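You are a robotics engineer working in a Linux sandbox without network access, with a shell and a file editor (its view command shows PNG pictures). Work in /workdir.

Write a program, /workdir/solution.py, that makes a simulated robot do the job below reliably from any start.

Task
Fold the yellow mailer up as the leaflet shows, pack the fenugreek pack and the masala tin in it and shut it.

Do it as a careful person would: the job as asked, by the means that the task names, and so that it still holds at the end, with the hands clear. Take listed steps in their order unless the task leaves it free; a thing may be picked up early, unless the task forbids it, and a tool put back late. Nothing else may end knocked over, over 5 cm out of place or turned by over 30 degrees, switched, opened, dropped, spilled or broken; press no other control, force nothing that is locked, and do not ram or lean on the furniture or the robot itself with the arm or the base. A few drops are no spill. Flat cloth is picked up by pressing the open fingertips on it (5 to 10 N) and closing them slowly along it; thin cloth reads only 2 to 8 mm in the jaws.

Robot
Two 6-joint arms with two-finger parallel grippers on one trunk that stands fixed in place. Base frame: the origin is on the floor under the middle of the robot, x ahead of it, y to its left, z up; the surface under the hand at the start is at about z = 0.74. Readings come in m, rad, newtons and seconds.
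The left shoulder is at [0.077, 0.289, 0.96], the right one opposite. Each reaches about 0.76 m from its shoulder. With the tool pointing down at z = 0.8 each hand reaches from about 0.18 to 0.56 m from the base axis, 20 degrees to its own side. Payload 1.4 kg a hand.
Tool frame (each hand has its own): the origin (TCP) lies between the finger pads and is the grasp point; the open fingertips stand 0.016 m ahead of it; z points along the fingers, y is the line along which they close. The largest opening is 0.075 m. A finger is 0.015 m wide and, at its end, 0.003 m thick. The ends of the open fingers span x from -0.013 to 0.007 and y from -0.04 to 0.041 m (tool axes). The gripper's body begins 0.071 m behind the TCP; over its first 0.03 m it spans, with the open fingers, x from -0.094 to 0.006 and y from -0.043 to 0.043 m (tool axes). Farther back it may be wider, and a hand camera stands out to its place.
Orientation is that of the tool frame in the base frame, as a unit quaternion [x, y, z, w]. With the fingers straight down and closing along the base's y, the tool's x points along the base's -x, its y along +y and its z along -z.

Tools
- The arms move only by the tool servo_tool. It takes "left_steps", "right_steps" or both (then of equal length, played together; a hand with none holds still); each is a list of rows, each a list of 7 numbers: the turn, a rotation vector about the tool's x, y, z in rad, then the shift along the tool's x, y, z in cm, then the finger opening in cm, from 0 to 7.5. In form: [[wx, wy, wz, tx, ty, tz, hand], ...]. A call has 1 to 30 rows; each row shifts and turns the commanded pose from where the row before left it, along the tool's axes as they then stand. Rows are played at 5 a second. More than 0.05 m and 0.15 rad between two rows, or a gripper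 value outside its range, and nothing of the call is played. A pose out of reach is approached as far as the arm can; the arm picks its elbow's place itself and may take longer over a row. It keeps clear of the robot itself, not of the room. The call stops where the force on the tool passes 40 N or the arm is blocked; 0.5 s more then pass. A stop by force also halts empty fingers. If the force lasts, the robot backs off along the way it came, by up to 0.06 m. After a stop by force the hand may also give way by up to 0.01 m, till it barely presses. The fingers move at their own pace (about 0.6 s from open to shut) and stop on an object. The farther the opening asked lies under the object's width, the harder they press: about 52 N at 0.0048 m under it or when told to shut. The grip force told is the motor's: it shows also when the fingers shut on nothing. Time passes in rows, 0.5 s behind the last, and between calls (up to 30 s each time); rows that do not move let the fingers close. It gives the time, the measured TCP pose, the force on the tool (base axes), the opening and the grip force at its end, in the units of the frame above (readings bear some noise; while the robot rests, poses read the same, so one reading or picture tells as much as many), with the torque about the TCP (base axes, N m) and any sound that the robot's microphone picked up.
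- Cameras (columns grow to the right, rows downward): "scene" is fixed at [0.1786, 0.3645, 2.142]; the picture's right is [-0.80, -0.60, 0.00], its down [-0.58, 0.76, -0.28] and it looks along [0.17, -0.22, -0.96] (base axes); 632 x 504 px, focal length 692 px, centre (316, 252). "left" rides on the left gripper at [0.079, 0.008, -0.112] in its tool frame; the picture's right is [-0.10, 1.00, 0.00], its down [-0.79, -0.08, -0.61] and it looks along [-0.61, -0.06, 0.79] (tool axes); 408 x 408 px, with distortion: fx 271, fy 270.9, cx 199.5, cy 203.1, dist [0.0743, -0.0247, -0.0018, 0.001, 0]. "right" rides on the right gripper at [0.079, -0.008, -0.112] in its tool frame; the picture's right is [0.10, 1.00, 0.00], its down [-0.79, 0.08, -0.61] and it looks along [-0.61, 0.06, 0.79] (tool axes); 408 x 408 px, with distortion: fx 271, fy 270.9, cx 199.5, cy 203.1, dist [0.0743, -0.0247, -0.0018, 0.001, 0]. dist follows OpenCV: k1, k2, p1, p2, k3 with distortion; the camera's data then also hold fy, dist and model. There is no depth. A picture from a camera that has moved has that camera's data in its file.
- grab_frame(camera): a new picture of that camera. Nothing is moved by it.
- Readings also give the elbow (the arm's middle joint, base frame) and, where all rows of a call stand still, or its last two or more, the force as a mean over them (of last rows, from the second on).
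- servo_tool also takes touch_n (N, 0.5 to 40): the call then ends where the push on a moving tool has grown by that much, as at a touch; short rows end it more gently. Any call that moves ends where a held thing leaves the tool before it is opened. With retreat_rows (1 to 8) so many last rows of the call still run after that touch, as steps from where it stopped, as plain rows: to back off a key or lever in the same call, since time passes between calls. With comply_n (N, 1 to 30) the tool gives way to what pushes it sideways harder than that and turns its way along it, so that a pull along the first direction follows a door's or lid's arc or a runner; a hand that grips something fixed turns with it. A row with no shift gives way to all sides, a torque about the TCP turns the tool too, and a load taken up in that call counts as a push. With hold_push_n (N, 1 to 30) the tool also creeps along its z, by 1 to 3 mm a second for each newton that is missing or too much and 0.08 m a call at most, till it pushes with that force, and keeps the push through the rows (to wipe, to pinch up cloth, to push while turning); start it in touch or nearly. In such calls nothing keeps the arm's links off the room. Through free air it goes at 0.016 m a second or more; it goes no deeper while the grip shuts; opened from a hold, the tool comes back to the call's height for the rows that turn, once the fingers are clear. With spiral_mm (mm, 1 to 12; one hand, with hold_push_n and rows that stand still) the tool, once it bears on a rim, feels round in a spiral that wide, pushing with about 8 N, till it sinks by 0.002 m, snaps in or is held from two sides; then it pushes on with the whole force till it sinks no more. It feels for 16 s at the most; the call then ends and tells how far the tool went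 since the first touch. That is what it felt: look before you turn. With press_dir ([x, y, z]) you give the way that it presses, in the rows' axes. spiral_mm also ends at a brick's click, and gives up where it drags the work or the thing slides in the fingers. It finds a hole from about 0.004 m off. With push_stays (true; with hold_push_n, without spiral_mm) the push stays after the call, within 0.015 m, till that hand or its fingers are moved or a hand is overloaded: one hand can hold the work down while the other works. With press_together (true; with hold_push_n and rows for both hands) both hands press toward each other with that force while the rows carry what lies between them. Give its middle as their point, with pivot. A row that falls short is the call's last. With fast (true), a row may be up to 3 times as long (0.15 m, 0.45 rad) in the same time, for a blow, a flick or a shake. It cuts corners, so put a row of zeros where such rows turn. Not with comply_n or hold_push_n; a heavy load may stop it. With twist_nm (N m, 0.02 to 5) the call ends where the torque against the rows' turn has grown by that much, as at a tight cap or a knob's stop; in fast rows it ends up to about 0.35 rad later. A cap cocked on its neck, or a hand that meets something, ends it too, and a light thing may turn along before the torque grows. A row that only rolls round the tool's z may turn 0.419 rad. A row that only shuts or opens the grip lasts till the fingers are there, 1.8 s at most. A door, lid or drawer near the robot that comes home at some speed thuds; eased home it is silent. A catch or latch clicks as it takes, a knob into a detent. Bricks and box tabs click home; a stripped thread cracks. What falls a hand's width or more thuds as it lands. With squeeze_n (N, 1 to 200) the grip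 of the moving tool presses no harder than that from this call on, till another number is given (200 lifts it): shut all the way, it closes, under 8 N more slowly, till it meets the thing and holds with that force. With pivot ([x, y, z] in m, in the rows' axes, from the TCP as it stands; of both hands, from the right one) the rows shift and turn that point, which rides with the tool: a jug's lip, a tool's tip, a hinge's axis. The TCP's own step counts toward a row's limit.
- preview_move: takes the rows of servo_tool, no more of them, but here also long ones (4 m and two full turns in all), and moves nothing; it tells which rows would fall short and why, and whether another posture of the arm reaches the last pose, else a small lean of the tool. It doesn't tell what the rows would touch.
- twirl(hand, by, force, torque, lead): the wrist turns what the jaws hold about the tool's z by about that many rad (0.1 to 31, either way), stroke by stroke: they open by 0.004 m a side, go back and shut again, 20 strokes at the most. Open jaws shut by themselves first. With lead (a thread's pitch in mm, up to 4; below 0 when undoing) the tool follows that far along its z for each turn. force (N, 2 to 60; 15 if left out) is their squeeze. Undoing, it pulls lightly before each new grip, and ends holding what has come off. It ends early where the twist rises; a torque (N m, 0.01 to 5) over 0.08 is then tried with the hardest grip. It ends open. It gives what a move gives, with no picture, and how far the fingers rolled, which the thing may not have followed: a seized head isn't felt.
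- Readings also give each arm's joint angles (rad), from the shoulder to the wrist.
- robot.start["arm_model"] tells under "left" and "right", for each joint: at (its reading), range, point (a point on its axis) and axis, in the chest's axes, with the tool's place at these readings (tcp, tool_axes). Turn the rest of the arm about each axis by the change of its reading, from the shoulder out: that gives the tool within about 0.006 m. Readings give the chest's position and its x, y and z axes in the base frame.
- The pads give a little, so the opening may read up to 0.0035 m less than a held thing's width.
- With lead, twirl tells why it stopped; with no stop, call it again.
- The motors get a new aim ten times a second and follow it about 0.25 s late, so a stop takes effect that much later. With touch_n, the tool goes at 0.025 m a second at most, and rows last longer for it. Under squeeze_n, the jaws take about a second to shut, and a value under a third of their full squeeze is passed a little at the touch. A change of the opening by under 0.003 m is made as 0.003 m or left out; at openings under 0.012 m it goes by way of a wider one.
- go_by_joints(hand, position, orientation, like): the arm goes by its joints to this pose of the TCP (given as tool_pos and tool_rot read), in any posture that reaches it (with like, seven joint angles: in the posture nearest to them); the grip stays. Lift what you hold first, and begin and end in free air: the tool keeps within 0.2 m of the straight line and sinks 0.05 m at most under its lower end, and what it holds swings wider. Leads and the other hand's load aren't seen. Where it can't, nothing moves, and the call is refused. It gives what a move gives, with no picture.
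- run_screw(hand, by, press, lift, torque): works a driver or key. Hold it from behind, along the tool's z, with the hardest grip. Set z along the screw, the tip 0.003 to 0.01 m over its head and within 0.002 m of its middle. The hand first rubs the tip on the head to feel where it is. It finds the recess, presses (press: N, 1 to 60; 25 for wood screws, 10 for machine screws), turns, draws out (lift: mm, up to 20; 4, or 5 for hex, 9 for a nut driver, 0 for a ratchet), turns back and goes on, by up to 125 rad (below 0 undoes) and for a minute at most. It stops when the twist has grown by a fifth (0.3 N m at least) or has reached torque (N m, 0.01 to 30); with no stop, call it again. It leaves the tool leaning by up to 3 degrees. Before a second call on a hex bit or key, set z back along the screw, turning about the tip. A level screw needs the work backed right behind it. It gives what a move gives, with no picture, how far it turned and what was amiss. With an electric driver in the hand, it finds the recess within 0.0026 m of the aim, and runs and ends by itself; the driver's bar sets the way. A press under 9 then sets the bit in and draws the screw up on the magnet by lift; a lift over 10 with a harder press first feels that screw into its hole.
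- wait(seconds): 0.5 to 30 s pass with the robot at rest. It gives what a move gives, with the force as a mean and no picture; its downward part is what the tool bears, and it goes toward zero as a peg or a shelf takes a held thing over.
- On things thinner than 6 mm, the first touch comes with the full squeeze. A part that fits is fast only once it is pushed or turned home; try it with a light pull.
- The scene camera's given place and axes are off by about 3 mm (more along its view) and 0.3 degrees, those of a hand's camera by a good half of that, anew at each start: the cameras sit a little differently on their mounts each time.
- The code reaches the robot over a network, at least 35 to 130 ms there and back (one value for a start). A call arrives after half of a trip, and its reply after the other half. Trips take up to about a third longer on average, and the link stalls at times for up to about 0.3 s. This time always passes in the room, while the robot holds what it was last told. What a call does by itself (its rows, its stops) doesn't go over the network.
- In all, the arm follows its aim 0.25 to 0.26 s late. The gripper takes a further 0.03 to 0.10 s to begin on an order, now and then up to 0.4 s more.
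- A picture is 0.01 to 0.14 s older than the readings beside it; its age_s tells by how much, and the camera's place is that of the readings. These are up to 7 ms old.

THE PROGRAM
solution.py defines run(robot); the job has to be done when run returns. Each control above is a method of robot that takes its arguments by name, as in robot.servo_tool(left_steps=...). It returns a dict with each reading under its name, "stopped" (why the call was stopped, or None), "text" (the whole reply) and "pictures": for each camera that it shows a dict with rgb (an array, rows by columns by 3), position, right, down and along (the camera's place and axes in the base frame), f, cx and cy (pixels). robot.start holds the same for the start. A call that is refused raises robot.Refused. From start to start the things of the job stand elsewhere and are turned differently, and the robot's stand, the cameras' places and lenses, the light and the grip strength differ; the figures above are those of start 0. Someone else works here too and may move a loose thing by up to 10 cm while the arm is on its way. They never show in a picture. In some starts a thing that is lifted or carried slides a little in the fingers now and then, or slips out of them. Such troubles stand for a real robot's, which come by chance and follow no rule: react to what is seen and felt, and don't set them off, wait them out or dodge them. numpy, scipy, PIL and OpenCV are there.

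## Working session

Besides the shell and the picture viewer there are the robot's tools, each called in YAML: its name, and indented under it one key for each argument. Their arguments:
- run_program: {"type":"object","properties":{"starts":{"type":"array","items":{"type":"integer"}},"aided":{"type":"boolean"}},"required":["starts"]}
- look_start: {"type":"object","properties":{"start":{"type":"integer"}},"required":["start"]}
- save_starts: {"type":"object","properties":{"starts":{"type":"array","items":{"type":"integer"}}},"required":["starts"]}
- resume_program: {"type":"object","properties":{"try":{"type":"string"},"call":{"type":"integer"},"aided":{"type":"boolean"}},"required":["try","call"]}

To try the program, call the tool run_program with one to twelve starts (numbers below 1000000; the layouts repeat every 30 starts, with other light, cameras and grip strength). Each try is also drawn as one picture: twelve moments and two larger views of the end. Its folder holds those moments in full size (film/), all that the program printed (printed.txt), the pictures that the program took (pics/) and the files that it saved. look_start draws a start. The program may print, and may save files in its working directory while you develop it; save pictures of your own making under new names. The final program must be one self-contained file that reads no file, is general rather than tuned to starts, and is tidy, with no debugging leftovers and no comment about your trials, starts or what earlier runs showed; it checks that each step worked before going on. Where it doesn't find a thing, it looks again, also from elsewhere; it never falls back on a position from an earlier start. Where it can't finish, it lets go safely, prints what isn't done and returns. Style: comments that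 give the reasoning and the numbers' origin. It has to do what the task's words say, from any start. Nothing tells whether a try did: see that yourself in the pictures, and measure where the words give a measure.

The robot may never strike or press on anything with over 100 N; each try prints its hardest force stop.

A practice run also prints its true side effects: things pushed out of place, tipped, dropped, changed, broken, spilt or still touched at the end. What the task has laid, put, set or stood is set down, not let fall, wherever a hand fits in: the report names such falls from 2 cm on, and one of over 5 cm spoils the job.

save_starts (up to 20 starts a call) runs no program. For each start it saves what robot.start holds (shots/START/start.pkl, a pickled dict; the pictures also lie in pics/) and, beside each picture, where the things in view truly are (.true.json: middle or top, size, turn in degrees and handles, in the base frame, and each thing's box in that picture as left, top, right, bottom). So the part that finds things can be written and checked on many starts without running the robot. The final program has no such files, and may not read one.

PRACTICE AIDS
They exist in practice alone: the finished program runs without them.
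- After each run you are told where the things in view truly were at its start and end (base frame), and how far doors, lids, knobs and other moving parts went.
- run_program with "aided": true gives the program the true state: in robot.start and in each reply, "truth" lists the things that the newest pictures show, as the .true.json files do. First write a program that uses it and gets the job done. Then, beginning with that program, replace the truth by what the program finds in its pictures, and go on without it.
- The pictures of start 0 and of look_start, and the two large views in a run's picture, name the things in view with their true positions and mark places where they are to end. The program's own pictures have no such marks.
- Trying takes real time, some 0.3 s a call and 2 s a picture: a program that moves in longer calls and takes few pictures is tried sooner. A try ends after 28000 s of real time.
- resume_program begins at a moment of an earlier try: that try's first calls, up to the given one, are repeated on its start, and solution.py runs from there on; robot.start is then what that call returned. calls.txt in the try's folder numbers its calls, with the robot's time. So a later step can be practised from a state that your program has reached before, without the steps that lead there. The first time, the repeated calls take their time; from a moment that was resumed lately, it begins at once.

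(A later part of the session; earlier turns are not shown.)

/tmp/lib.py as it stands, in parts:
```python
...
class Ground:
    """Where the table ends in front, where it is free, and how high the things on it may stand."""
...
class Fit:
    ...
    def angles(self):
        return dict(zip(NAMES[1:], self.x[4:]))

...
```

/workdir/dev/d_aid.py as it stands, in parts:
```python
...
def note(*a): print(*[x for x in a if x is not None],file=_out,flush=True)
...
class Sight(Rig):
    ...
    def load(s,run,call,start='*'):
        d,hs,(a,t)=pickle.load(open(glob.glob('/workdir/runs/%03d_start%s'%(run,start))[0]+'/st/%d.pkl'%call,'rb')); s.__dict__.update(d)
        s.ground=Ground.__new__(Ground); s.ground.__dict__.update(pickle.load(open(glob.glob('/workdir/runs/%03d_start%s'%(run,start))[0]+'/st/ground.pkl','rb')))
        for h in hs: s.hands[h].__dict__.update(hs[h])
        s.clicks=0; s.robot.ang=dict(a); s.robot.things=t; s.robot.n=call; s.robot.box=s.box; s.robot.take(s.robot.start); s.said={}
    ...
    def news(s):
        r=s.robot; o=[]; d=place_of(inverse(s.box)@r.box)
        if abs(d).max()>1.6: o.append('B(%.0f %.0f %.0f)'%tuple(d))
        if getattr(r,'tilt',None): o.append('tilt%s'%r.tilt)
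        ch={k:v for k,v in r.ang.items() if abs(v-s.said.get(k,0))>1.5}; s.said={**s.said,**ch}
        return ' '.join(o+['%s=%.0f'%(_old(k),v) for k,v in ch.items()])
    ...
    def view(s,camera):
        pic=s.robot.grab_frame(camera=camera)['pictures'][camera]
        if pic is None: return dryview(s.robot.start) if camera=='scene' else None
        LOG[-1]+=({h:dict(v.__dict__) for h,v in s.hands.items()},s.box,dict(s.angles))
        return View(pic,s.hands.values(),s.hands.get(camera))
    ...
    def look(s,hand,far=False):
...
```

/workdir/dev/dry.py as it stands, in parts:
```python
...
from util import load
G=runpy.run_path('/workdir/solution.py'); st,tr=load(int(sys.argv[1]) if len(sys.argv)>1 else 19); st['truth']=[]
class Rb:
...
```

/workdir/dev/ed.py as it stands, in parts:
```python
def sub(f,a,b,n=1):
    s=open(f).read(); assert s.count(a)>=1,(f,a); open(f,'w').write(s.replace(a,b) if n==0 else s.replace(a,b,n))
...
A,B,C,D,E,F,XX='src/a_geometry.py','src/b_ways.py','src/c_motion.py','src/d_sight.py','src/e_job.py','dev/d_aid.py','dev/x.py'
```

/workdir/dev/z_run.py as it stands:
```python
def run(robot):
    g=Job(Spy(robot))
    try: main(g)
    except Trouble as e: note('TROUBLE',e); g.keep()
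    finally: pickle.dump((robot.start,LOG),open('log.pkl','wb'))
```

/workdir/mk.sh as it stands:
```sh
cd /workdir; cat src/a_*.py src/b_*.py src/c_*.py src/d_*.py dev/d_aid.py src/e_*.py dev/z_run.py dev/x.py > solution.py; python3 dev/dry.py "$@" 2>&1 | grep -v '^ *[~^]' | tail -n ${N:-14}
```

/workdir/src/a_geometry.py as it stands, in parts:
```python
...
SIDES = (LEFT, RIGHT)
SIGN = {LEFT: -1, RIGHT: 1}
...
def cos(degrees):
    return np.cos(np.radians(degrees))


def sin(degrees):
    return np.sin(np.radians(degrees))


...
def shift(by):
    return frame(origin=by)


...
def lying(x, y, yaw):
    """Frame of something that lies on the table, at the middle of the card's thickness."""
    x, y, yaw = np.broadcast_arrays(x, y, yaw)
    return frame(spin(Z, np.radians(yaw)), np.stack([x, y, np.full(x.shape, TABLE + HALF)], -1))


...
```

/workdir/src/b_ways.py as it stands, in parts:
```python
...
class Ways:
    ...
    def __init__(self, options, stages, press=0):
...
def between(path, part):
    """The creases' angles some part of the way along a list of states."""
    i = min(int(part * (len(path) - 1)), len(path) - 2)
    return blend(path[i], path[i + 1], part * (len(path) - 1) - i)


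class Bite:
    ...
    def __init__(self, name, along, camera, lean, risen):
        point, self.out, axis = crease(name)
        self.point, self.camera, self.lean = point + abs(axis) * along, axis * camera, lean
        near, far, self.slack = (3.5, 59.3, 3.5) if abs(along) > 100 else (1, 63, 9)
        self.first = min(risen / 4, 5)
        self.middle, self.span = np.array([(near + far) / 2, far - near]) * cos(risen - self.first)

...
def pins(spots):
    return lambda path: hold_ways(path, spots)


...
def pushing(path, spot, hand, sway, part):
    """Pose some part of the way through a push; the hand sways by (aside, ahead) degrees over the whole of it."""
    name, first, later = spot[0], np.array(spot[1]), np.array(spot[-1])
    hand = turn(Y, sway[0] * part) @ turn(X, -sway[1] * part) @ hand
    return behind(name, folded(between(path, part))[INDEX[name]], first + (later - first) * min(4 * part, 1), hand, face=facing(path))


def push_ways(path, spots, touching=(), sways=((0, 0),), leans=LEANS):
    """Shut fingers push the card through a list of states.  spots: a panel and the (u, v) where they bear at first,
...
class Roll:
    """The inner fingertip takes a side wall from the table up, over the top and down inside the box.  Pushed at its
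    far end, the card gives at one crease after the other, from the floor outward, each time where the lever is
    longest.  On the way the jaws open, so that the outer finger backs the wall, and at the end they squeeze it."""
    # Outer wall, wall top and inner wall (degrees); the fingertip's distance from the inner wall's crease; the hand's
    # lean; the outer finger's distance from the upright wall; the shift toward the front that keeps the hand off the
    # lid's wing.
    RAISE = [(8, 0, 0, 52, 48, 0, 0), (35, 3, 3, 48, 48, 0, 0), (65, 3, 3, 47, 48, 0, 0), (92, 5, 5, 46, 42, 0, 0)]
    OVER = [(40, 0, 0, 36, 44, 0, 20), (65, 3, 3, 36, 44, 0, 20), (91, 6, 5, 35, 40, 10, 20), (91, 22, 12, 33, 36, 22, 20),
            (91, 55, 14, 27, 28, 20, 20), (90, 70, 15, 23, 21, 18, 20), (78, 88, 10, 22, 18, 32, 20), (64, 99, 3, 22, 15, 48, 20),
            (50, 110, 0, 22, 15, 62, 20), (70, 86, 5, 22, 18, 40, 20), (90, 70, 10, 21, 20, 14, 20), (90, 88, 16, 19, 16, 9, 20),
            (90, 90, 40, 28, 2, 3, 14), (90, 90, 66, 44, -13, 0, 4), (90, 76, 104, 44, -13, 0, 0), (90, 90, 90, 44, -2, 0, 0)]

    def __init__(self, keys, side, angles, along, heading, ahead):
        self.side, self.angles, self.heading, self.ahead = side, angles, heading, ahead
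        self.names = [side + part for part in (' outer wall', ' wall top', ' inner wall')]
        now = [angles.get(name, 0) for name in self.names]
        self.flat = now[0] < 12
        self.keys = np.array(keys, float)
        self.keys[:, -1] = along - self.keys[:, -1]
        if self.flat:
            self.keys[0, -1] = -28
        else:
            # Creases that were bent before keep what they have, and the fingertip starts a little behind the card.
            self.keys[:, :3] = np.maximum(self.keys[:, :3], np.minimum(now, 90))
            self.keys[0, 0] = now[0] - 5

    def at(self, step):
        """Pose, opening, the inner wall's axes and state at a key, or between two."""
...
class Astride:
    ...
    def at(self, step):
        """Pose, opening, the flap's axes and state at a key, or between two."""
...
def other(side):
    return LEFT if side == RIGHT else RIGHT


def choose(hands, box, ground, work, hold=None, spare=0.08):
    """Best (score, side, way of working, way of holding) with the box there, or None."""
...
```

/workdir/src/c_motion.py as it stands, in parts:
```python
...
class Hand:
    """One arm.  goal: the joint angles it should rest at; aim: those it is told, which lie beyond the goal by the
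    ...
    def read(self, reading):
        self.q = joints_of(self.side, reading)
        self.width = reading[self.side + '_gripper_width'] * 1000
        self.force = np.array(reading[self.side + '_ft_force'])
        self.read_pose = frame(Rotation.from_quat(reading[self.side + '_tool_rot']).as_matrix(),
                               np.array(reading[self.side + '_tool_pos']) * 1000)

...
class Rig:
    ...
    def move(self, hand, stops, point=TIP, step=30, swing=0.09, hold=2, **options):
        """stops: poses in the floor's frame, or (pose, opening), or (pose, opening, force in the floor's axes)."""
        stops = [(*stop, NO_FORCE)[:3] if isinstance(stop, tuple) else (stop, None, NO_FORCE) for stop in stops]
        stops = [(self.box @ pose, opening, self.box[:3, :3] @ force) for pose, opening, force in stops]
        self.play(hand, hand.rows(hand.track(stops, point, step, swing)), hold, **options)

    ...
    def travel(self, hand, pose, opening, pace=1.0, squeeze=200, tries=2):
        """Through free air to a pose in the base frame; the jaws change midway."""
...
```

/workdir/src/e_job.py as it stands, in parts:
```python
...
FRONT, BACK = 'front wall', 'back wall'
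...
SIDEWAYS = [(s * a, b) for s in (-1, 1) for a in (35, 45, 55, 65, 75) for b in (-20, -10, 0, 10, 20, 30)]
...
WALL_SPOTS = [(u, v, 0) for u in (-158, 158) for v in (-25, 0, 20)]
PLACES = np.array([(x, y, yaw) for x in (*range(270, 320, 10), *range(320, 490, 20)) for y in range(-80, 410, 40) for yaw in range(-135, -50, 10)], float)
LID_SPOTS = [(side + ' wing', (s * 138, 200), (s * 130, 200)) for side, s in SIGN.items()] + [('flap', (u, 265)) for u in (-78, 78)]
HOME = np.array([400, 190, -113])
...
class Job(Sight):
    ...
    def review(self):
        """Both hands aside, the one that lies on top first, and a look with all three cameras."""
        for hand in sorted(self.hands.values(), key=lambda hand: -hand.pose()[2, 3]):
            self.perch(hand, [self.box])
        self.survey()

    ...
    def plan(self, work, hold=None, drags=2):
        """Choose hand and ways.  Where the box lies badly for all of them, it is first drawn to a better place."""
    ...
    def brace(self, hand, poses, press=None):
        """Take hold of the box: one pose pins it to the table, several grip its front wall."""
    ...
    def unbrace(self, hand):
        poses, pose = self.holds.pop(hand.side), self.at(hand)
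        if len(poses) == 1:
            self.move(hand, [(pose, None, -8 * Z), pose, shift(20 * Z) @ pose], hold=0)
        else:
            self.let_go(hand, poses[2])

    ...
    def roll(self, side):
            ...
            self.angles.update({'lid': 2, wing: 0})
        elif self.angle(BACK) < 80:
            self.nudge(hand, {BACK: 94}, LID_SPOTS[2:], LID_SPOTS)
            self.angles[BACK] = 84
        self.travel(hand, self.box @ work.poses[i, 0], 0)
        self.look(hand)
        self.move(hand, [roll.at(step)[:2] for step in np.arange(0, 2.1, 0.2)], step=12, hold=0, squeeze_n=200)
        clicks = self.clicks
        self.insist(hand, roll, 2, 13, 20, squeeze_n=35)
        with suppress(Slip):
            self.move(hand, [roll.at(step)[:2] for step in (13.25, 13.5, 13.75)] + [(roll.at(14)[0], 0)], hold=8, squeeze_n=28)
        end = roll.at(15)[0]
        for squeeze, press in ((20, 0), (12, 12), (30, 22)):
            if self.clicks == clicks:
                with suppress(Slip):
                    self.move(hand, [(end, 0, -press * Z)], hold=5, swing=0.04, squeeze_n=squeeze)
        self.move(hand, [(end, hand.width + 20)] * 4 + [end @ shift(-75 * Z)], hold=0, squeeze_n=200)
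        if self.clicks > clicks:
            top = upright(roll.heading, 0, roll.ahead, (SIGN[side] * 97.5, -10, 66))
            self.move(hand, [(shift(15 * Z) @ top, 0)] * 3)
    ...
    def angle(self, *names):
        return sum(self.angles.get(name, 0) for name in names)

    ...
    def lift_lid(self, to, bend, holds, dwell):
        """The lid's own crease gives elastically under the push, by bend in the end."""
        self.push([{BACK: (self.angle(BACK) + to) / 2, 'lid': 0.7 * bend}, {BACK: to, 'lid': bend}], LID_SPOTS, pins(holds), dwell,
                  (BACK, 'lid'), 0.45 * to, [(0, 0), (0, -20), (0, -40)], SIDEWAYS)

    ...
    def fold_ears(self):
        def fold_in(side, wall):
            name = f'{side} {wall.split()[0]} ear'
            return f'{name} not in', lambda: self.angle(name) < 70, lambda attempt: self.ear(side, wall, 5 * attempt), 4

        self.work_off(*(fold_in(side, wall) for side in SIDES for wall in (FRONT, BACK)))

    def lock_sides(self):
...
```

```bash
cd /workdir; sed -i "s/st\['truth'\]=\[\]/st['truth']=[]; st['t']=999*int(os.environ.get('RES',0))/" dev/dry.py; RES=1 N=30 sh mk.sh 3
```

```text
TROUBLE the card leaves no room for the hand
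-- right front ear not in 0
TROUBLE the card leaves no room for the hand
-- right back ear not in 0
TROUBLE the card leaves no room for the hand
-- left front ear not in 1
TROUBLE the card leaves no room for the hand
-- left front ear not in 2
TROUBLE the card leaves no room for the hand
-- left front ear not in 3
TROUBLE the card leaves no room for the hand
-- left back ear not in 1
TROUBLE the card leaves no room for the hand
-- left back ear not in 2
TROUBLE the card leaves no room for the hand
-- left back ear not in 3
TROUBLE the card leaves no room for the hand
-- right front ear not in 1
TROUBLE the card leaves no room for the hand
-- right front ear not in 2
TROUBLE the card leaves no room for the hand
-- right front ear not in 3
TROUBLE the card leaves no room for the hand
-- right back ear not in 1
TROUBLE the card leaves no room for the hand
-- right back ear not in 2
TROUBLE the card leaves no room for the hand
-- right back ear not in 3
TROUBLE the card leaves no room for the hand
TROUBLE left front ear not in 167 s sim, 21 s cpu
```

resume_program:
  try: "083_start3"
  call: 118
  aided: true

```text
start 3: the program ran to its end; ended at 298 s after 28 calls; force stops 1, the hardest at 40 N; side effects: spice mailer right dust is still touched; picture: runs/085_start3/film.png
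truly, at the start (base frame, m): yellow mailer middle [0.4, 0.069, 0.741], turned -68.0 degrees; fenugreek pack middle [0.519, -0.301, 0.758], turned 84.0 degrees; yellow mailer inside top [0.404, 0.071, 0.743], turned -68.0 degrees; masala tin middle [0.612, -0.311, 0.758], turned 84.0 degrees; yellow mailer front wall middle [0.314, 0.035, 0.741], turned to 0.0 degrees (shut 90.0, open 0.0); yellow mailer left front ear middle [0.267, 0.153, 0.741], turned to -0.0 degrees (shut 90.0, open 0.0); yellow mailer left outer wall middle [0.349, 0.195, 0.741], turned to 0.0 degrees (shut 90.0, open 0.0); yellow mailer right front ear middle [0.362, -0.083, 0.741], turned to -0.0 degrees (shut 90.0, open 0.0); yellow mailer left wall top middle [0.336, 0.227, 0.741], turned to 0.0 degrees (shut 90.0, open 0.0); yellow mailer back wall middle [0.486, 0.104, 0.741], turned to -0.0 degrees (shut 90.0, open 0.0); yellow mailer right outer wall middle [0.45, -0.056, 0.741], turned to 0.0 degrees (shut 90.0, open 0.0); yellow mailer left inner wall middle [0.324, 0.259, 0.741], turned to 0.0 degrees (shut 90.0, open 0.0); yellow mailer left back ear middle [0.437, 0.222, 0.741], turned to 0.0 degrees (shut 90.0, open 0.0); yellow mailer right wall top middle [0.463, -0.088, 0.741], turned to 0.0 degrees (shut 90.0, open 0.0); yellow mailer right back ear middle [0.532, -0.015, 0.741], turned to 0.0 degrees (shut 90.0, open 0.0); yellow mailer right inner wall middle [0.476, -0.12, 0.741], turned to 0.0 degrees (shut 90.0, open 0.0)
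truly, at the end (base frame, m): yellow mailer middle [0.331, 0.236, 0.742], turned -155.0 degrees; fenugreek pack middle [0.519, -0.301, 0.758], turned 84.0 degrees; yellow mailer inside top [0.332, 0.233, 0.743], turned -155.0 degrees; masala tin middle [0.612, -0.311, 0.758], turned 84.0 degrees; yellow mailer right lid wing middle [0.27, 0.091, 0.857], turned to 1.5 degrees (shut 90.0, open 0.0); yellow mailer right back ear middle [0.245, 0.117, 0.769], turned to -1.2 degrees (shut 90.0, open 0.0); yellow mailer lid middle [0.375, 0.139, 0.856], turned to 0.6 degrees (shut 90.0, open 0.0); yellow mailer back wall middle [0.361, 0.169, 0.771], turned to 68.2 degrees (shut 90.0, open 0.0); yellow mailer right outer wall middle [0.208, 0.18, 0.741], turned to -0.1 degrees (shut 90.0, open 0.0); yellow mailer right wall top middle [0.176, 0.166, 0.741], turned to 0.0 degrees (shut 90.0, open 0.0); yellow mailer right inner wall middle [0.145, 0.151, 0.741], turned to 0.0 degrees (shut 90.0, open 0.0); yellow mailer tuck flap middle [0.388, 0.11, 0.938], turned to -0.0 degrees (shut 90.0, open 0.0); yellow mailer right front ear middle [0.187, 0.244, 0.771], turned to -1.1 degrees (shut 90.0, open 0.0); yellow mailer front wall middle [0.303, 0.296, 0.772], turned to 82.2 degrees (shut 90.0, open 0.0); yellow mailer left lid wing middle [0.48, 0.187, 0.857], turned to 1.2 degrees (shut 90.0, open 0.0); yellow mailer left back ear middle [0.477, 0.222, 0.769], turned to -1.2 degrees (shut 90.0, open 0.0)
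truly, parts that move: yellow mailer front wall turns from 90 (shut) to 0 (open) degrees: 0 at the start, 0 to 139 on the way, 82.2 at the end; yellow mailer left front ear turns from 90 (shut) to 0 (open) degrees: -0 at the start, -6.4 to 2.2 on the way, -1.1 at the end; yellow mailer left outer wall turns from 90 (shut) to 0 (open) degrees: 0 at the start, -1.7 to 1.7 on the way, 0 at the end; yellow mailer right front ear turns from 90 (shut) to 0 (open) degrees: -0 at the start, -6.4 to 0.4 on the way, -1.1 at the end; yellow mailer left wall top turns from 90 (shut) to 0 (open) degrees: 0 at the start, 0 to 1.4 on the way, 0.1 at the end; yellow mailer back wall turns from 90 (shut) to 0 (open) degrees: -0 at the start, -0 to 96.4 on the way, 68.2 at the end; yellow mailer right outer wall turns from 90 (shut) to 0 (open) degrees: 0 at the start, -0.1 to 0.6 on the way, -0.1 at the end; yellow mailer left inner wall turns from 90 (shut) to 0 (open) degrees: 0 at the start, 0 to 0.4 on the way, 0.3 at the end
```

```bash
cd /workdir; grep -vE "settle|look|^plan|item seen" runs/085_start3/out.txt | cut -c1-130 | head -120
```

```text
120 l -160 -4 4 F 1 -1 3 w0 FW=83 BW=41
121 l -162 -5 1 F -0 -0 21 w0 
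124 r 137 176 74 F 3 -5 1 w0 
125 r 119 -46 84 F 1 2 4 w0 LBE=-2 RBE=-2 RLW=9

127 l -161 -8 18 F 0 0 -1 w0 B(-12 -85 -27) BW=71 RLW=1
[-50 27 37 h0 l-0,-10]
130 l -49 30 41 F -2 2 -0 w0 
131 l -52 23 34 F -2 3 -2 w0 
0  70.4 1.0
133 l -45 -8 16 F 0 1 1 w0 
6  70.4 1.0
135 l -40 -35 1 F -0 1 1 w0 
12  70.3 1.0
137 l -39 -39 -0 F -0 5 10 w0 
18  70.1 1.0
139 l -37 -42 -1 F 0 7 17 w0 
24  70.1 1.0
141 l -37 -42 -1 F -0 8 22 w0 
30  70.1 1.0
143 l -55 27 89 F 1 0 -2 w0 
145 !! ["right hand out of reach, approached as far as the arm can: row 5 (row 5: the arm would meet the robot's body; short by 0.
146 r 119 -10 72 F -1 -1 -3 w0 B(-11 -53 -23) BW=68
TROUBLE the right arm was stopped: out of reach
```

```bash
cd /workdir; cat > dev/x.py <<'E'
exec(open('/workdir/dev/x_main.py').read())
def hard(g,to=150):
    up=g.angle(BACK)
    path = [dict(g.angles),{**g.angles,BACK:to}]
    spots=[(BACK, (s * 84, 112)) for s in (-1,1)]
    work, hold = push_ways(path, spots, (BACK,'lid'), [(0, 0), (0, -20), (0, -40), (0,-60)], SIDEWAYS), pins(WALL_SPOTS)(path)
    hand, i, j = g.plan(work, hold); note(work.details[i][2])
    holder = g.hands[other(hand.side)]
    g.brace(holder, hold.poses[j])
    g.travel(hand, g.box @ work.poses[i, 0], 0); g.look(hand)
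    g.move(hand, [work.poses[i, 1]], step=15, hold=0)
    def stop(part,F):
        a=up+(to-up)*part
        return pushing(path, *work.details[i], part),0,F*np.array([0,-sin(a+10),cos(a+10)])
    parts = np.linspace(0, 1, 13)
    for k in range(0,12,3): g.move(hand,[stop(p,min(6,20*p)) for p in parts[k:k+4]],step=10,hold=0); g.view('scene'); note(g.news())
    for F in (12,18,24,30):
        g.move(hand,[stop(1,F)],hold=8); g.view('scene'); note(F,g.news(),g.robot.ang[BACK],g.robot.ang['lid'])
    back=[stop(p,max(0,6*p-2)) for p in parts[::-1] if up+(to-up)*p>75]
    g.move(hand, [stop(1,15)]+back + [back[-1][0] @ shift(-45 * Z)], hold=0)
    g.unbrace(holder); g.review()
def resumed(g):
    g.load(83,118,3); g.verbose=True; g.loud=True
    note('direct?')
    hard(g)
    if getattr(g,'dry',0): return
    g.verbose=False; g.fold_ears(); g.lock_sides()
E
python3 - <<'E'
exec(open('/workdir/dev/ed.py').read())
between(B,"    OVER = [","\n    def __init__(self, keys, side","""    OVER = [(40, 0, 0, 36, 44, 0, 20), (65, 3, 3, 36, 44, 0, 20), (91, 6, 5, 35, 40, 10, 20), (91, 22, 12, 33, 36, 22, 20),
            (91, 55, 14, 27, 28, 20, 20), (90, 75, 15, 22, 21, 14, 20), (90, 90, 16, 19, 16, 9, 20),
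            (90, 90, 40, 28, 2, 3, 14), (90, 90, 66, 44, -13, 0, 4), (90, 76, 104, 44, -13, 0, 0), (90, 90, 90, 44, -2, 0, 0)]
""")
sub(E,"roll, 2, 13, 20","roll, 2, 8, 20"); sub(E,"(13.25, 13.5, 13.75)] + [(roll.at(14)","(8.25, 8.5, 8.75)] + [(roll.at(9)"); sub(E,"roll.at(15)","roll.at(10)")
E
cat dev/ed.py; grep -n -A4 "OVER = " /tmp/src_0740/b_ways.py src/b_ways.py | cut -c1-190; RES=1 N=30 sh mk.sh 3
```

```text
def sub(f,a,b,n=1):
    s=open(f).read(); assert s.count(a)>=1,(f,a); open(f,'w').write(s.replace(a,b) if n==0 else s.replace(a,b,n))
def between(f,a,b,new):
    s=open(f).read(); i=s.index(a); j=s.index(b,i) if b else len(s); open(f,'w').write(s[:i]+new+s[j:])
A,B,C,D,E,F,XX='src/a_geometry.py','src/b_ways.py','src/c_motion.py','src/d_sight.py','src/e_job.py','dev/d_aid.py','dev/x.py'
/tmp/src_0740/b_ways.py:234:    OVER = [(40, 0, 0, 36, 44, 0, 20), (65, 3, 3, 36, 44, 0, 20), (91, 6, 5, 35, 40, 10, 20), (91, 22, 12, 33, 36, 22, 20),
/tmp/src_0740/b_ways.py-235-            (91, 55, 14, 26, 28, 20, 20), (90, 72, 15, 20, 21, 14, 20), (90, 88, 16, 19, 16, 9, 20),
/tmp/src_0740/b_ways.py-236-            (90, 90, 40, 28, 2, 3, 14), (90, 90, 66, 44, -13, 0, 4), (90, 76, 104, 44, -13, 0, 0), (90, 90, 90, 44, -2, 0, 0)]
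/tmp/src_0740/b_ways.py-237-
/tmp/src_0740/b_ways.py-238-    def __init__(self, keys, side, angles, along, heading, ahead):
--
src/b_ways.py:234:    OVER = [(40, 0, 0, 36, 44, 0, 20), (65, 3, 3, 36, 44, 0, 20), (91, 6, 5, 35, 40, 10, 20), (91, 22, 12, 33, 36, 22, 20),
src/b_ways.py-235-            (91, 55, 14, 27, 28, 20, 20), (90, 75, 15, 22, 21, 14, 20), (90, 90, 16, 19, 16, 9, 20),
src/b_ways.py-236-            (90, 90, 40, 28, 2, 3, 14), (90, 90, 66, 44, -13, 0, 4), (90, 76, 104, 44, -13, 0, 0), (90, 90, 90, 44, -2, 0, 0)]
src/b_ways.py-237-
src/b_ways.py-238-    def __init__(self, keys, side, angles, along, heading, ahead):
Traceback (most recent call last):
  File "/workdir/dev/dry.py", line 15, in <module>
    try: G['main'](g); ok='dry ok'
  File "<string>", line 19, in main
  File "/workdir/solution.py", line 1960, in resumed
    hard(g)
  File "/workdir/solution.py", line 1941, in hard
    work, hold = push_ways(path, spots, (BACK,'lid'), [(0, 0), (0, -20), (0, -40), (0,-60)], SIDEWAYS), pins(WALL_SPOTS)(path)
  File "/workdir/solution.py", line 522, in push_ways
    return Ways(options, [(path[0], 0, ()), (path[0], 0, names)] + [(state, 0, (*names, *touching)) for state in states])
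  File "/workdir/solution.py", line 329, in __init__
    raise Trouble('the card leaves no room for the hand')
<run_path>.Trouble: the card leaves no room for the hand

direct?
TROUBLE the card leaves no room for the hand 0 s sim, 1 s cpu
```

```bash
cd /workdir; cat > /tmp/t1.py <<'E'
exec(open('/workdir/dev/lab.py').read())
FRONT,BACK='front wall','back wall'
SIDEWAYS = [(s * a, b) for s in (-1, 1) for a in (35, 45, 55, 65, 75) for b in (-20, -10, 0, 10, 20, 30)]
st,_=pickle.load(open(glob.glob('/workdir/runs/083_start3')[0]+'/log.pkl','rb')); H={h:Hand(h,st) for h in SIDES}
G=Ground.__new__(Ground); G.__dict__.update(pickle.load(open('/workdir/runs/083_start3/st/ground.pkl','rb'))); G.height*=0
for up in (48,65,79):
  for to in (145,):
    a={FRONT:83,BACK:up}; path=[a,{**a,BACK:to}]
    for nm,spots in (('bw',[(BACK,(s*84,112)) for s in(-1,1)]),('lid',[('lid',(s*80,140)) for s in(-1,1)]),('ear',[(sd+' back ear',(s*112,110)) for sd,s in SIGN.items()])):
        try: w=push_ways(path,spots,(BACK,'lid','left back ear','right back ear'),[(0,0),(0,-20),(0,-40),(0,-60)],SIDEWAYS)
        except Trouble: print(up,nm,'none'); continue
        o=[]
        for p in ((400,190,-113),(400,190,-90),(440,160,-104),(350,190,-100),(430,197,-125)):
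            b=choose(H,lying(*p),G,w); o.append(b and '%.1f%s'%(b[0],b[1][0]))
        print(up,nm,len(w.poses),'%.2f'%w.merit.max(),o)
E
python3 /tmp/t1.py
```

```text
48 bw none
48 lid none
48 ear 4 -0.65 ['0.4r', '0.4r', '0.4r', '0.4r', '0.4r']
65 bw 14 0.01 ['0.8r', None, None, None, '1.0r']
65 lid 28 0.07 ['1.1r', None, None, None, '1.0r']
65 ear 122 0.42 ['1.4r', '1.1r', '1.2r', '1.2r', '1.4r']
79 bw 152 0.26 ['1.2r', '0.2r', '1.0r', '1.1r', '1.3r']
79 lid 170 0.18 ['1.2r', None, '0.9r', '1.1r', '1.2r']
79 ear 366 0.74 ['1.7r', '1.7r', '1.7r', '1.7r', '1.7r']
```

```bash
cd /workdir; python3 - <<'E'
exec(open('/workdir/dev/ed.py').read())
sub(XX,"    note('direct?')\n","    g.lift_lid(132,16,WALL_SPOTS,1)\n    if getattr(g,'dry',0): g.angles[BACK]=75\n")
sub(E,"LID_SPOTS = [(side + ' wing', (s * 138, 200), (s * 130, 200)) for side, s in SIGN.items()] + [('flap', (u, 265)) for u in (-78, 78)]","LID_SPOTS = [(side + ' wing', (s * 130, 200), (s * 122, 200)) for side, s in SIGN.items()] + [('flap', (u, 265)) for u in (-68, 68)]")
sub(XX,"(BACK,'lid'), [(0, 0)","(BACK,'lid','left back ear','right back ear'), [(0, 0)")
E
RES=1 N=30 sh mk.sh 3
```

```text
plan 1.13 right room 22 [-158 20 2 h-59 l-29,-10] [130 178 77 h-72 l72,10]
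plan 0.48 right room 4 [-158 0 2 h-59 l-29,-10] [84 91 44 h-72 l58,20]
(0, -20)




12  41.0 -0.5
18  41.0 -0.5
24  41.0 -0.5
30  41.0 -0.5
dry ok 75 s sim, 11 s cpu
```

resume_program:
  try: "083_start3"
  call: 118
  aided: true

```text
start 3: the program ran to its end; ended at 927 s after 315 calls; force stops 1, the hardest at 40 N; side effects: none; picture: runs/086_start3/film.png
truly, at the start (base frame, m): yellow mailer middle [0.4, 0.069, 0.741], turned -68.0 degrees; fenugreek pack middle [0.519, -0.301, 0.758], turned 84.0 degrees; yellow mailer inside top [0.404, 0.071, 0.743], turned -68.0 degrees; masala tin middle [0.612, -0.311, 0.758], turned 84.0 degrees; yellow mailer front wall middle [0.314, 0.035, 0.741], turned to 0.0 degrees (shut 90.0, open 0.0); yellow mailer left front ear middle [0.267, 0.153, 0.741], turned to -0.0 degrees (shut 90.0, open 0.0); yellow mailer left outer wall middle [0.349, 0.195, 0.741], turned to 0.0 degrees (shut 90.0, open 0.0); yellow mailer right front ear middle [0.362, -0.083, 0.741], turned to -0.0 degrees (shut 90.0, open 0.0); yellow mailer left wall top middle [0.336, 0.227, 0.741], turned to 0.0 degrees (shut 90.0, open 0.0); yellow mailer back wall middle [0.486, 0.104, 0.741], turned to -0.0 degrees (shut 90.0, open 0.0); yellow mailer right outer wall middle [0.45, -0.056, 0.741], turned to 0.0 degrees (shut 90.0, open 0.0); yellow mailer left inner wall middle [0.324, 0.259, 0.741], turned to 0.0 degrees (shut 90.0, open 0.0); yellow mailer left back ear middle [0.437, 0.222, 0.741], turned to 0.0 degrees (shut 90.0, open 0.0); yellow mailer right wall top middle [0.463, -0.088, 0.741], turned to 0.0 degrees (shut 90.0, open 0.0); yellow mailer right back ear middle [0.532, -0.015, 0.741],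 turned to 0.0 degrees (shut 90.0, open 0.0); yellow mailer right inner wall middle [0.476, -0.12, 0.741], turned to 0.0 degrees (shut 90.0, open 0.0)
truly, at the end (base frame, m): yellow mailer middle [0.358, 0.124, 0.742], turned -105.0 degrees; fenugreek pack middle [0.519, -0.301, 0.758], turned 84.0 degrees; yellow mailer inside top [0.362, 0.123, 0.743], turned -105.0 degrees; masala tin middle [0.612, -0.311, 0.758], turned 84.0 degrees; yellow mailer left lid wing middle [0.45, 0.219, 0.865], turned to -1.4 degrees (shut 90.0, open 0.0); yellow mailer left wall top middle [0.384, 0.221, 0.804], turned to 93.7 degrees (shut 90.0, open 0.0); yellow mailer right wall top middle [0.332, 0.028, 0.804], turned to 95.0 degrees (shut 90.0, open 0.0); yellow mailer right lid wing middle [0.389, -0.004, 0.865], turned to 1.2 degrees (shut 90.0, open 0.0); yellow mailer tuck flap middle [0.422, 0.107, 0.952], turned to -0.0 degrees (shut 90.0, open 0.0); yellow mailer right front ear middle [0.298, 0.037, 0.772], turned to 89.5 degrees (shut 90.0, open 0.0); yellow mailer left front ear middle [0.351, 0.23, 0.772], turned to 89.5 degrees (shut 90.0, open 0.0); yellow mailer left outer wall middle [0.385, 0.224, 0.773], turned to 89.6 degrees (shut 90.0, open 0.0); yellow mailer right outer wall middle [0.331, 0.025, 0.773], turned to 89.6 degrees (shut 90.0, open 0.0); yellow mailer left inner wall middle [0.383, 0.217, 0.773], turned to 85.6 degrees (shut 90.0, open 0.0); yellow mailer right inner wall middle [0.333, 0.031, 0.773], turned to 85.4 degrees (shut 90.0, open 0.0); yellow mailer front wall middle [0.298, 0.141, 0.773], turned to 88.8 degrees (shut 90.0, open 0.0)
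truly, parts that move: yellow mailer front wall turns from 90 (shut) to 0 (open) degrees: 0 at the start, 0 to 88.8 on the way, 88.8 at the end; yellow mailer left front ear turns from 90 (shut) to 0 (open) degrees: -0 at the start, -1.1 to 138.7 on the way, 89.5 at the end; yellow mailer left outer wall turns from 90 (shut) to 0 (open) degrees: 0 at the start, 0 to 90.4 on the way, 89.6 at the end; yellow mailer right front ear turns from 90 (shut) to 0 (open) degrees: -0 at the start, -1.1 to 134.5 on the way, 89.5 at the end; yellow mailer left wall top turns from 90 (shut) to 0 (open) degrees: 0 at the start, 0 to 98.2 on the way, 93.7 at the end; yellow mailer back wall turns from 90 (shut) to 0 (open) degrees: -0 at the start, -0 to 148.5 on the way, 89.3 at the end; yellow mailer right outer wall turns from 90 (shut) to 0 (open) degrees: 0 at the start, 0 to 90.4 on the way, 89.6 at the end; yellow mailer left inner wall turns from 90 (shut) to 0 (open) degrees: 0 at the start, 0 to 107.6 on the way, 85.6 at the end
```

```bash
cd /workdir; grep -vE "settle|look|item seen" runs/086_start3/out.txt | cut -c1-130 | head -130
```

```text
plan 1.13 right room 22 [-158 20 2 h-59 l-29,-10] [130 178 77 h-72 l72,10]
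120 l -159 14 4 F 1 -2 3 w0 FW=83 BW=41
121 l -161 12 1 F 0 -0 21 w0 
124 r 128 174 77 F 3 -5 2 w0 
125 r 122 -37 96 F 1 1 2 w0 RLW=6
127 r 168 133 123 F -2 5 -1 w0 BW=69 RLW=2
128 l -159 9 18 F -1 2 -2 w0 
133 == t=281 [ 442.  165. -103.] B(-5 -2 1)
drag [ 442.  165. -103.] [ 380.  160. -115.]
137 l 42 -71 35 F 1 2 1 w43 
138 l 42 -68 35 F 1 -1 3 w2 B(-0 -3 0)
139 l 48 -138 40 F -0 4 -1 w2 B(17 -66 -12) tilt2 FW=81 BW=67
140 l 43 -66 86 F 0 -1 -2 w26 B(-0 -7 0)
145 == t=311 [ 374.  163. -115.] B(-0 -7 0)
plan 0.88 right room 3 [-158 0 2 h-59 l-29,-10] [84 96 41 h-72 l30,30]
(0, 0)
147 l -160 -5 4 F 1 -1 3 w0 
148 l -162 -6 1 F -0 1 20 w0 
151 r 85 94 44 F 1 1 2 w0 
152 r 90 51 42 F -4 6 -2 w0 BW=106

154 r 95 30 37 F -3 6 -1 w0 B(-0 -7 -2) BW=122
B(-0 -7 -2)
156 r 94 23 32 F -3 6 2 w0 B(-0 -7 -2) BW=135
B(-0 -7 -2)
158 r 94 19 26 F 3 6 11 w0 B(-0 -7 -2) BW=139 LBE=-5 RBE=-4
B(-0 -7 -2)
160 r 95 15 22 F -0 6 12 w0 B(-0 -7 -2) BW=144 LBE=-17 RBE=-17
12 B(-0 -7 -2) 144.2 0.3
162 r 95 14 21 F -0 6 12 w0 B(-0 -7 -2) BW=147 LBE=-24 RBE=-24
18 B(-0 -7 -2) 146.7 0.3
164 r 96 14 20 F -0 5 12 w0 B(-0 -7 -2) LBE=-28 RBE=-28
24 B(-0 -7 -2) BW=148 148.2 0.3
166 r 96 13 19 F 0 5 13 w0 B(-0 -7 -2)
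30 B(-0 -7 -2) 148.5 0.3
168 r 108 106 68 F 1 -0 -3 w0 B(0 -8 -2) BW=88 LBE=-13 RBE=-13
169 l -162 -4 19 F -1 1 -0 w0 B(0 -8 -2)
174 == t=357 [ 367.  166. -117.] B(0 -8 -2)
-- left front ear not in 0
plan 1.47 left room 18 [80 -30 2 h0 l15,5] [-143 -82 19 h0 l-29,-10]
181 l -78 -42 26 F -3 3 -2 w0 FW=77 LFE=138
183 l -148 -39 61 F 1 0 -1 w0 LFE=82
189 == t=398 [ 367.  166. -117.] 
-- left back ear not in 0
drag [ 367.  166. -117.] [ 340.  120. -105.]
194 l -31 -71 38 F -0 -3 0 w2 B(-1 -2 0) tilt1 FW=80 BW=86
201 == t=426 [ 339.  122. -104.] B(-2 -1 1)
plan 0.40 left room 9 [80 -30 2 h0 l15,5] [-140 92 35 h-0 l-44,-10]
209 l -72 32 37 F -1 2 -1 w0 BW=76 LBE=134
211 l -148 12 74 F 0 -1 -2 w0 LBE=80
217 == t=474 [ 339.  122. -104.] 
-- right front ear not in 0
drag [ 339.  122. -104.] [400. 120. -95.]
228 == t=504 [390. 119. -95.] B(2 -10 0)
plan 1.50 right room 18 [-40 -30 2 h-90 l-0,-10] [143 -84 19 h0 l44,-10]
235 r 79 -41 27 F 4 -2 2 w0 FW=75 RFE=133
237 r 145 -35 62 F -3 2 -1 w0 RFE=79
243 == t=541 [390. 119. -95.] 
-- right back ear not in 0
drag [390. 119. -95.] [400.  80. -85.]
248 r 79 -70 40 F 5 -2 -0 w2 B(0 -2 0) FW=80
249 r 126 -42 39 F -3 2 1 w2 B(37 11 9) BW=74
255 == t=568 [398.  81. -86.] B(-1 -2 -1)
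plan 0.42 right room 5 [-125 -20 1 h0 l-15,5] [140 98 28 h180 l45,5]
262 r 72 45 44 F 3 -4 1 w0 RBE=142
264 r 143 33 84 F -0 2 0 w0 RBE=84
270 == t=611 [398.  80. -86.] 
-- right wall not lifted 0
plan 1.90 right room 13 [-77 -72 80 h180 l-0,-3] [226 -28 4 h-101 l46,-15]
274 l -81 -69 36 F -1 -4 12 w2 B(-0 -5 -0) FW=88
277 l -80 -66 72 F -1 -0 -2 w2 B(1 -5 -0) tilt17 FW=71
284 !! ['stopped in row 7 (left hand): the force on the tool passed its limit at 40 N (the readings are from after the stop); the 
284 l -80 -68 37 F 0 0 0 w2 B(-0 -5 -0) FW=88 ROW=4 RWT=2 RIW=2
TROUBLE the left arm was stopped: stopped in row 7 (left hand): the force on the tool passed its limit at 40 N (the readings are f
285 r 260 -37 30 F -0 2 -2 w0 B(-0 -5 -0) ROW=0
286 l -76 -65 82 F -1 -1 -1 w22 B(-0 -5 -0) FW=83
291 == t=647 [388.  80. -86.] B(-0 -5 -0)
-- left wall not lifted 0
plan 1.95 left room 16 [82 -69 80 h1 l15,-3] [-226 -28 5 h-86 l-48,-5]
295 r 73 -66 39 F 1 -2 11 w3 B(-0 -2 -0) FW=86
298 r 73 -66 71 F 1 -0 -1 w3 B(2 -5 -0) tilt14 FW=74 BW=75
302 r 74 -68 39 F -1 1 11 w3 B(2 -4 -0) FW=87 LOW=6 LWT=3 LIW=3
303 l -101 -1 106 F -1 3 1 w17 B(4 -0 -2) LFE=89 LOW=89 LWT=7 LIW=6 LBE=89
305 l -234 -3 95 F 0 0 -2 w17 B(4 -0 -2) LFE=84 LOW=48 LWT=1 LIW=1 LBE=80
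306 r 81 -61 86 F 1 -0 -1 w26 B(5 -1 -2) FW=80 LFE=82
311 == t=689 [385.  75. -88.] B(5 -1 -2)
-- right wall not lifted 1
plan 1.97 right room 16 [-77 -72 80 h180 l-0,-3] [226 -28 5 h-94 l48,-5]
315 l -79 -69 36 F -3 -3 13 w2 B(2 -5 0) FW=88 LFE=84
318 l -79 -65 72 F -1 0 -2 w2 B(2 -4 0) tilt16 FW=71 LFE=82
323 l -78 -68 36 F -0 1 14 w2 B(1 -3 0) FW=88 LFE=84 LOW=47 ROW=5
324 r 102 -3 110 F 3 -3 0 w17 B(-2 0 3) RFE=89 ROW=88 RWT=7 RBE=89 RIW=7
326 r 236 3 97 F 0 -0 -1 w17 B(-2 0 2) RFE=84 ROW=48 RWT=1 RIW=1
327 l -72 -63 86 F -0 -1 -2 w26 B(-2 0 2) FW=83 LFE=82 RFE=80
332 == t=734 [380.  75. -86.] B(-2 0 2) RBE=84
-- right wall not locked 0
plan -0.43 right room 7 [-101 -69 78 h178 l-30,-3] [186 -28 67 h-113 l37,-31]
335 l -83 -71 39 F -1 1 2 w44 LFE=80
336 l -85 -66 38 F -0 -2 13 w3 FW=85 LFE=74 LOW=26
nudge ('flap', (68, 265)) [68 132 192 h-54 l65,-0]
339 r 64 128 197 F 1 1 1 w0 
340 r 68 56 198 F 1 6 0 w0 tilt1 LOW=22 BW=88 L=5
342 r 111 126 221 F -1 -7 -1 w0 LOW=25 L=1
345 r 111 -30 95 F 2 -2 1 w25 RFE=90 ROW=90 RWT=5 RBE=90 RIW=4
346 r 112 -28 88 F 3 -3 1 w41 RWT=9 RIW=7
347 r 108 -28 84 F 4 -3 1 w55 RWT=18 RIW=12
348 r 100 -27 77 F 3 -3 3 w61 RWT=37
349 r 95 -27 69 F 2 -3 3 w61 RWT=52
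350 r 94 -26 65 F 1 -4 3 w54 RWT=62
351 r 97 -27 61 F 3 -2 4 w49 ROW=86 RWT=79
352 r 99 -26 58 F 2 -2 3 w42 ROW=80 RWT=93 RIW=11
353 r 97 -26 58 F 2 -3 5 w39 RFE=92 ROW=82
354 r 89 -26 57 F 3 -5 8 w36 FW=87 LOW=20 RFE=104 ROW=89 RWT=90 RIW=13
355 r 93 -22 45 F 0 -2 2 w34 RFE=89 RWT=87 RIW=51
356 r 98 -18 33 F 1 -2 2 w36 LOW=22 RWT=98 RIW=56
357 r 99 -15 26 F 2 -2 2 w36 RIW=63
358 r 101 -9 29 F -0 0 4 w15 B(-1 3 2) ROW=90 RWT=68 RIW=112
359 r 100 -8 27 F -2 0 4 w9 B(-1 3 2)
360 !! ['heard: click, click']
360 r 100 -12 17 F 1 -1 14 w10 B(-1 3 2) LOW=23 RWT=80 RIW=100
361 r 94 -46 84 F -1 3 -0 w29 B(-1 2 1)
362 r 99 -12 81 F 2 -3 -0 w0 B(-1 2 1)
364 r 99 -12 68 F 0 -1 7 w0 B(-1 2 1) RIW=98
365 r 97 -14 66 F 1 -2 14 w0 B(-1 2 1) RWT=86 RIW=95
366 r 98 -15 65 F -1 -2 19 w0 B(-1 2 1) RWT=91 RIW=90
367 r 99 -16 64 F -1 -2 21 w0 B(-1 2 1) RWT=93 RIW=87
368 r 99 -16 64 F 1 -2 21 w0 B(-1 2 1)
369 r 99 -11 82 F -0 -0 -2 w0 B(-1 2 1)
370 l -100 -59 85 F 1 -1 -2 w26 B(-9 -6 -2)
375 == t=814 [372.  84. -88.] B(-9 -6 -2)
```

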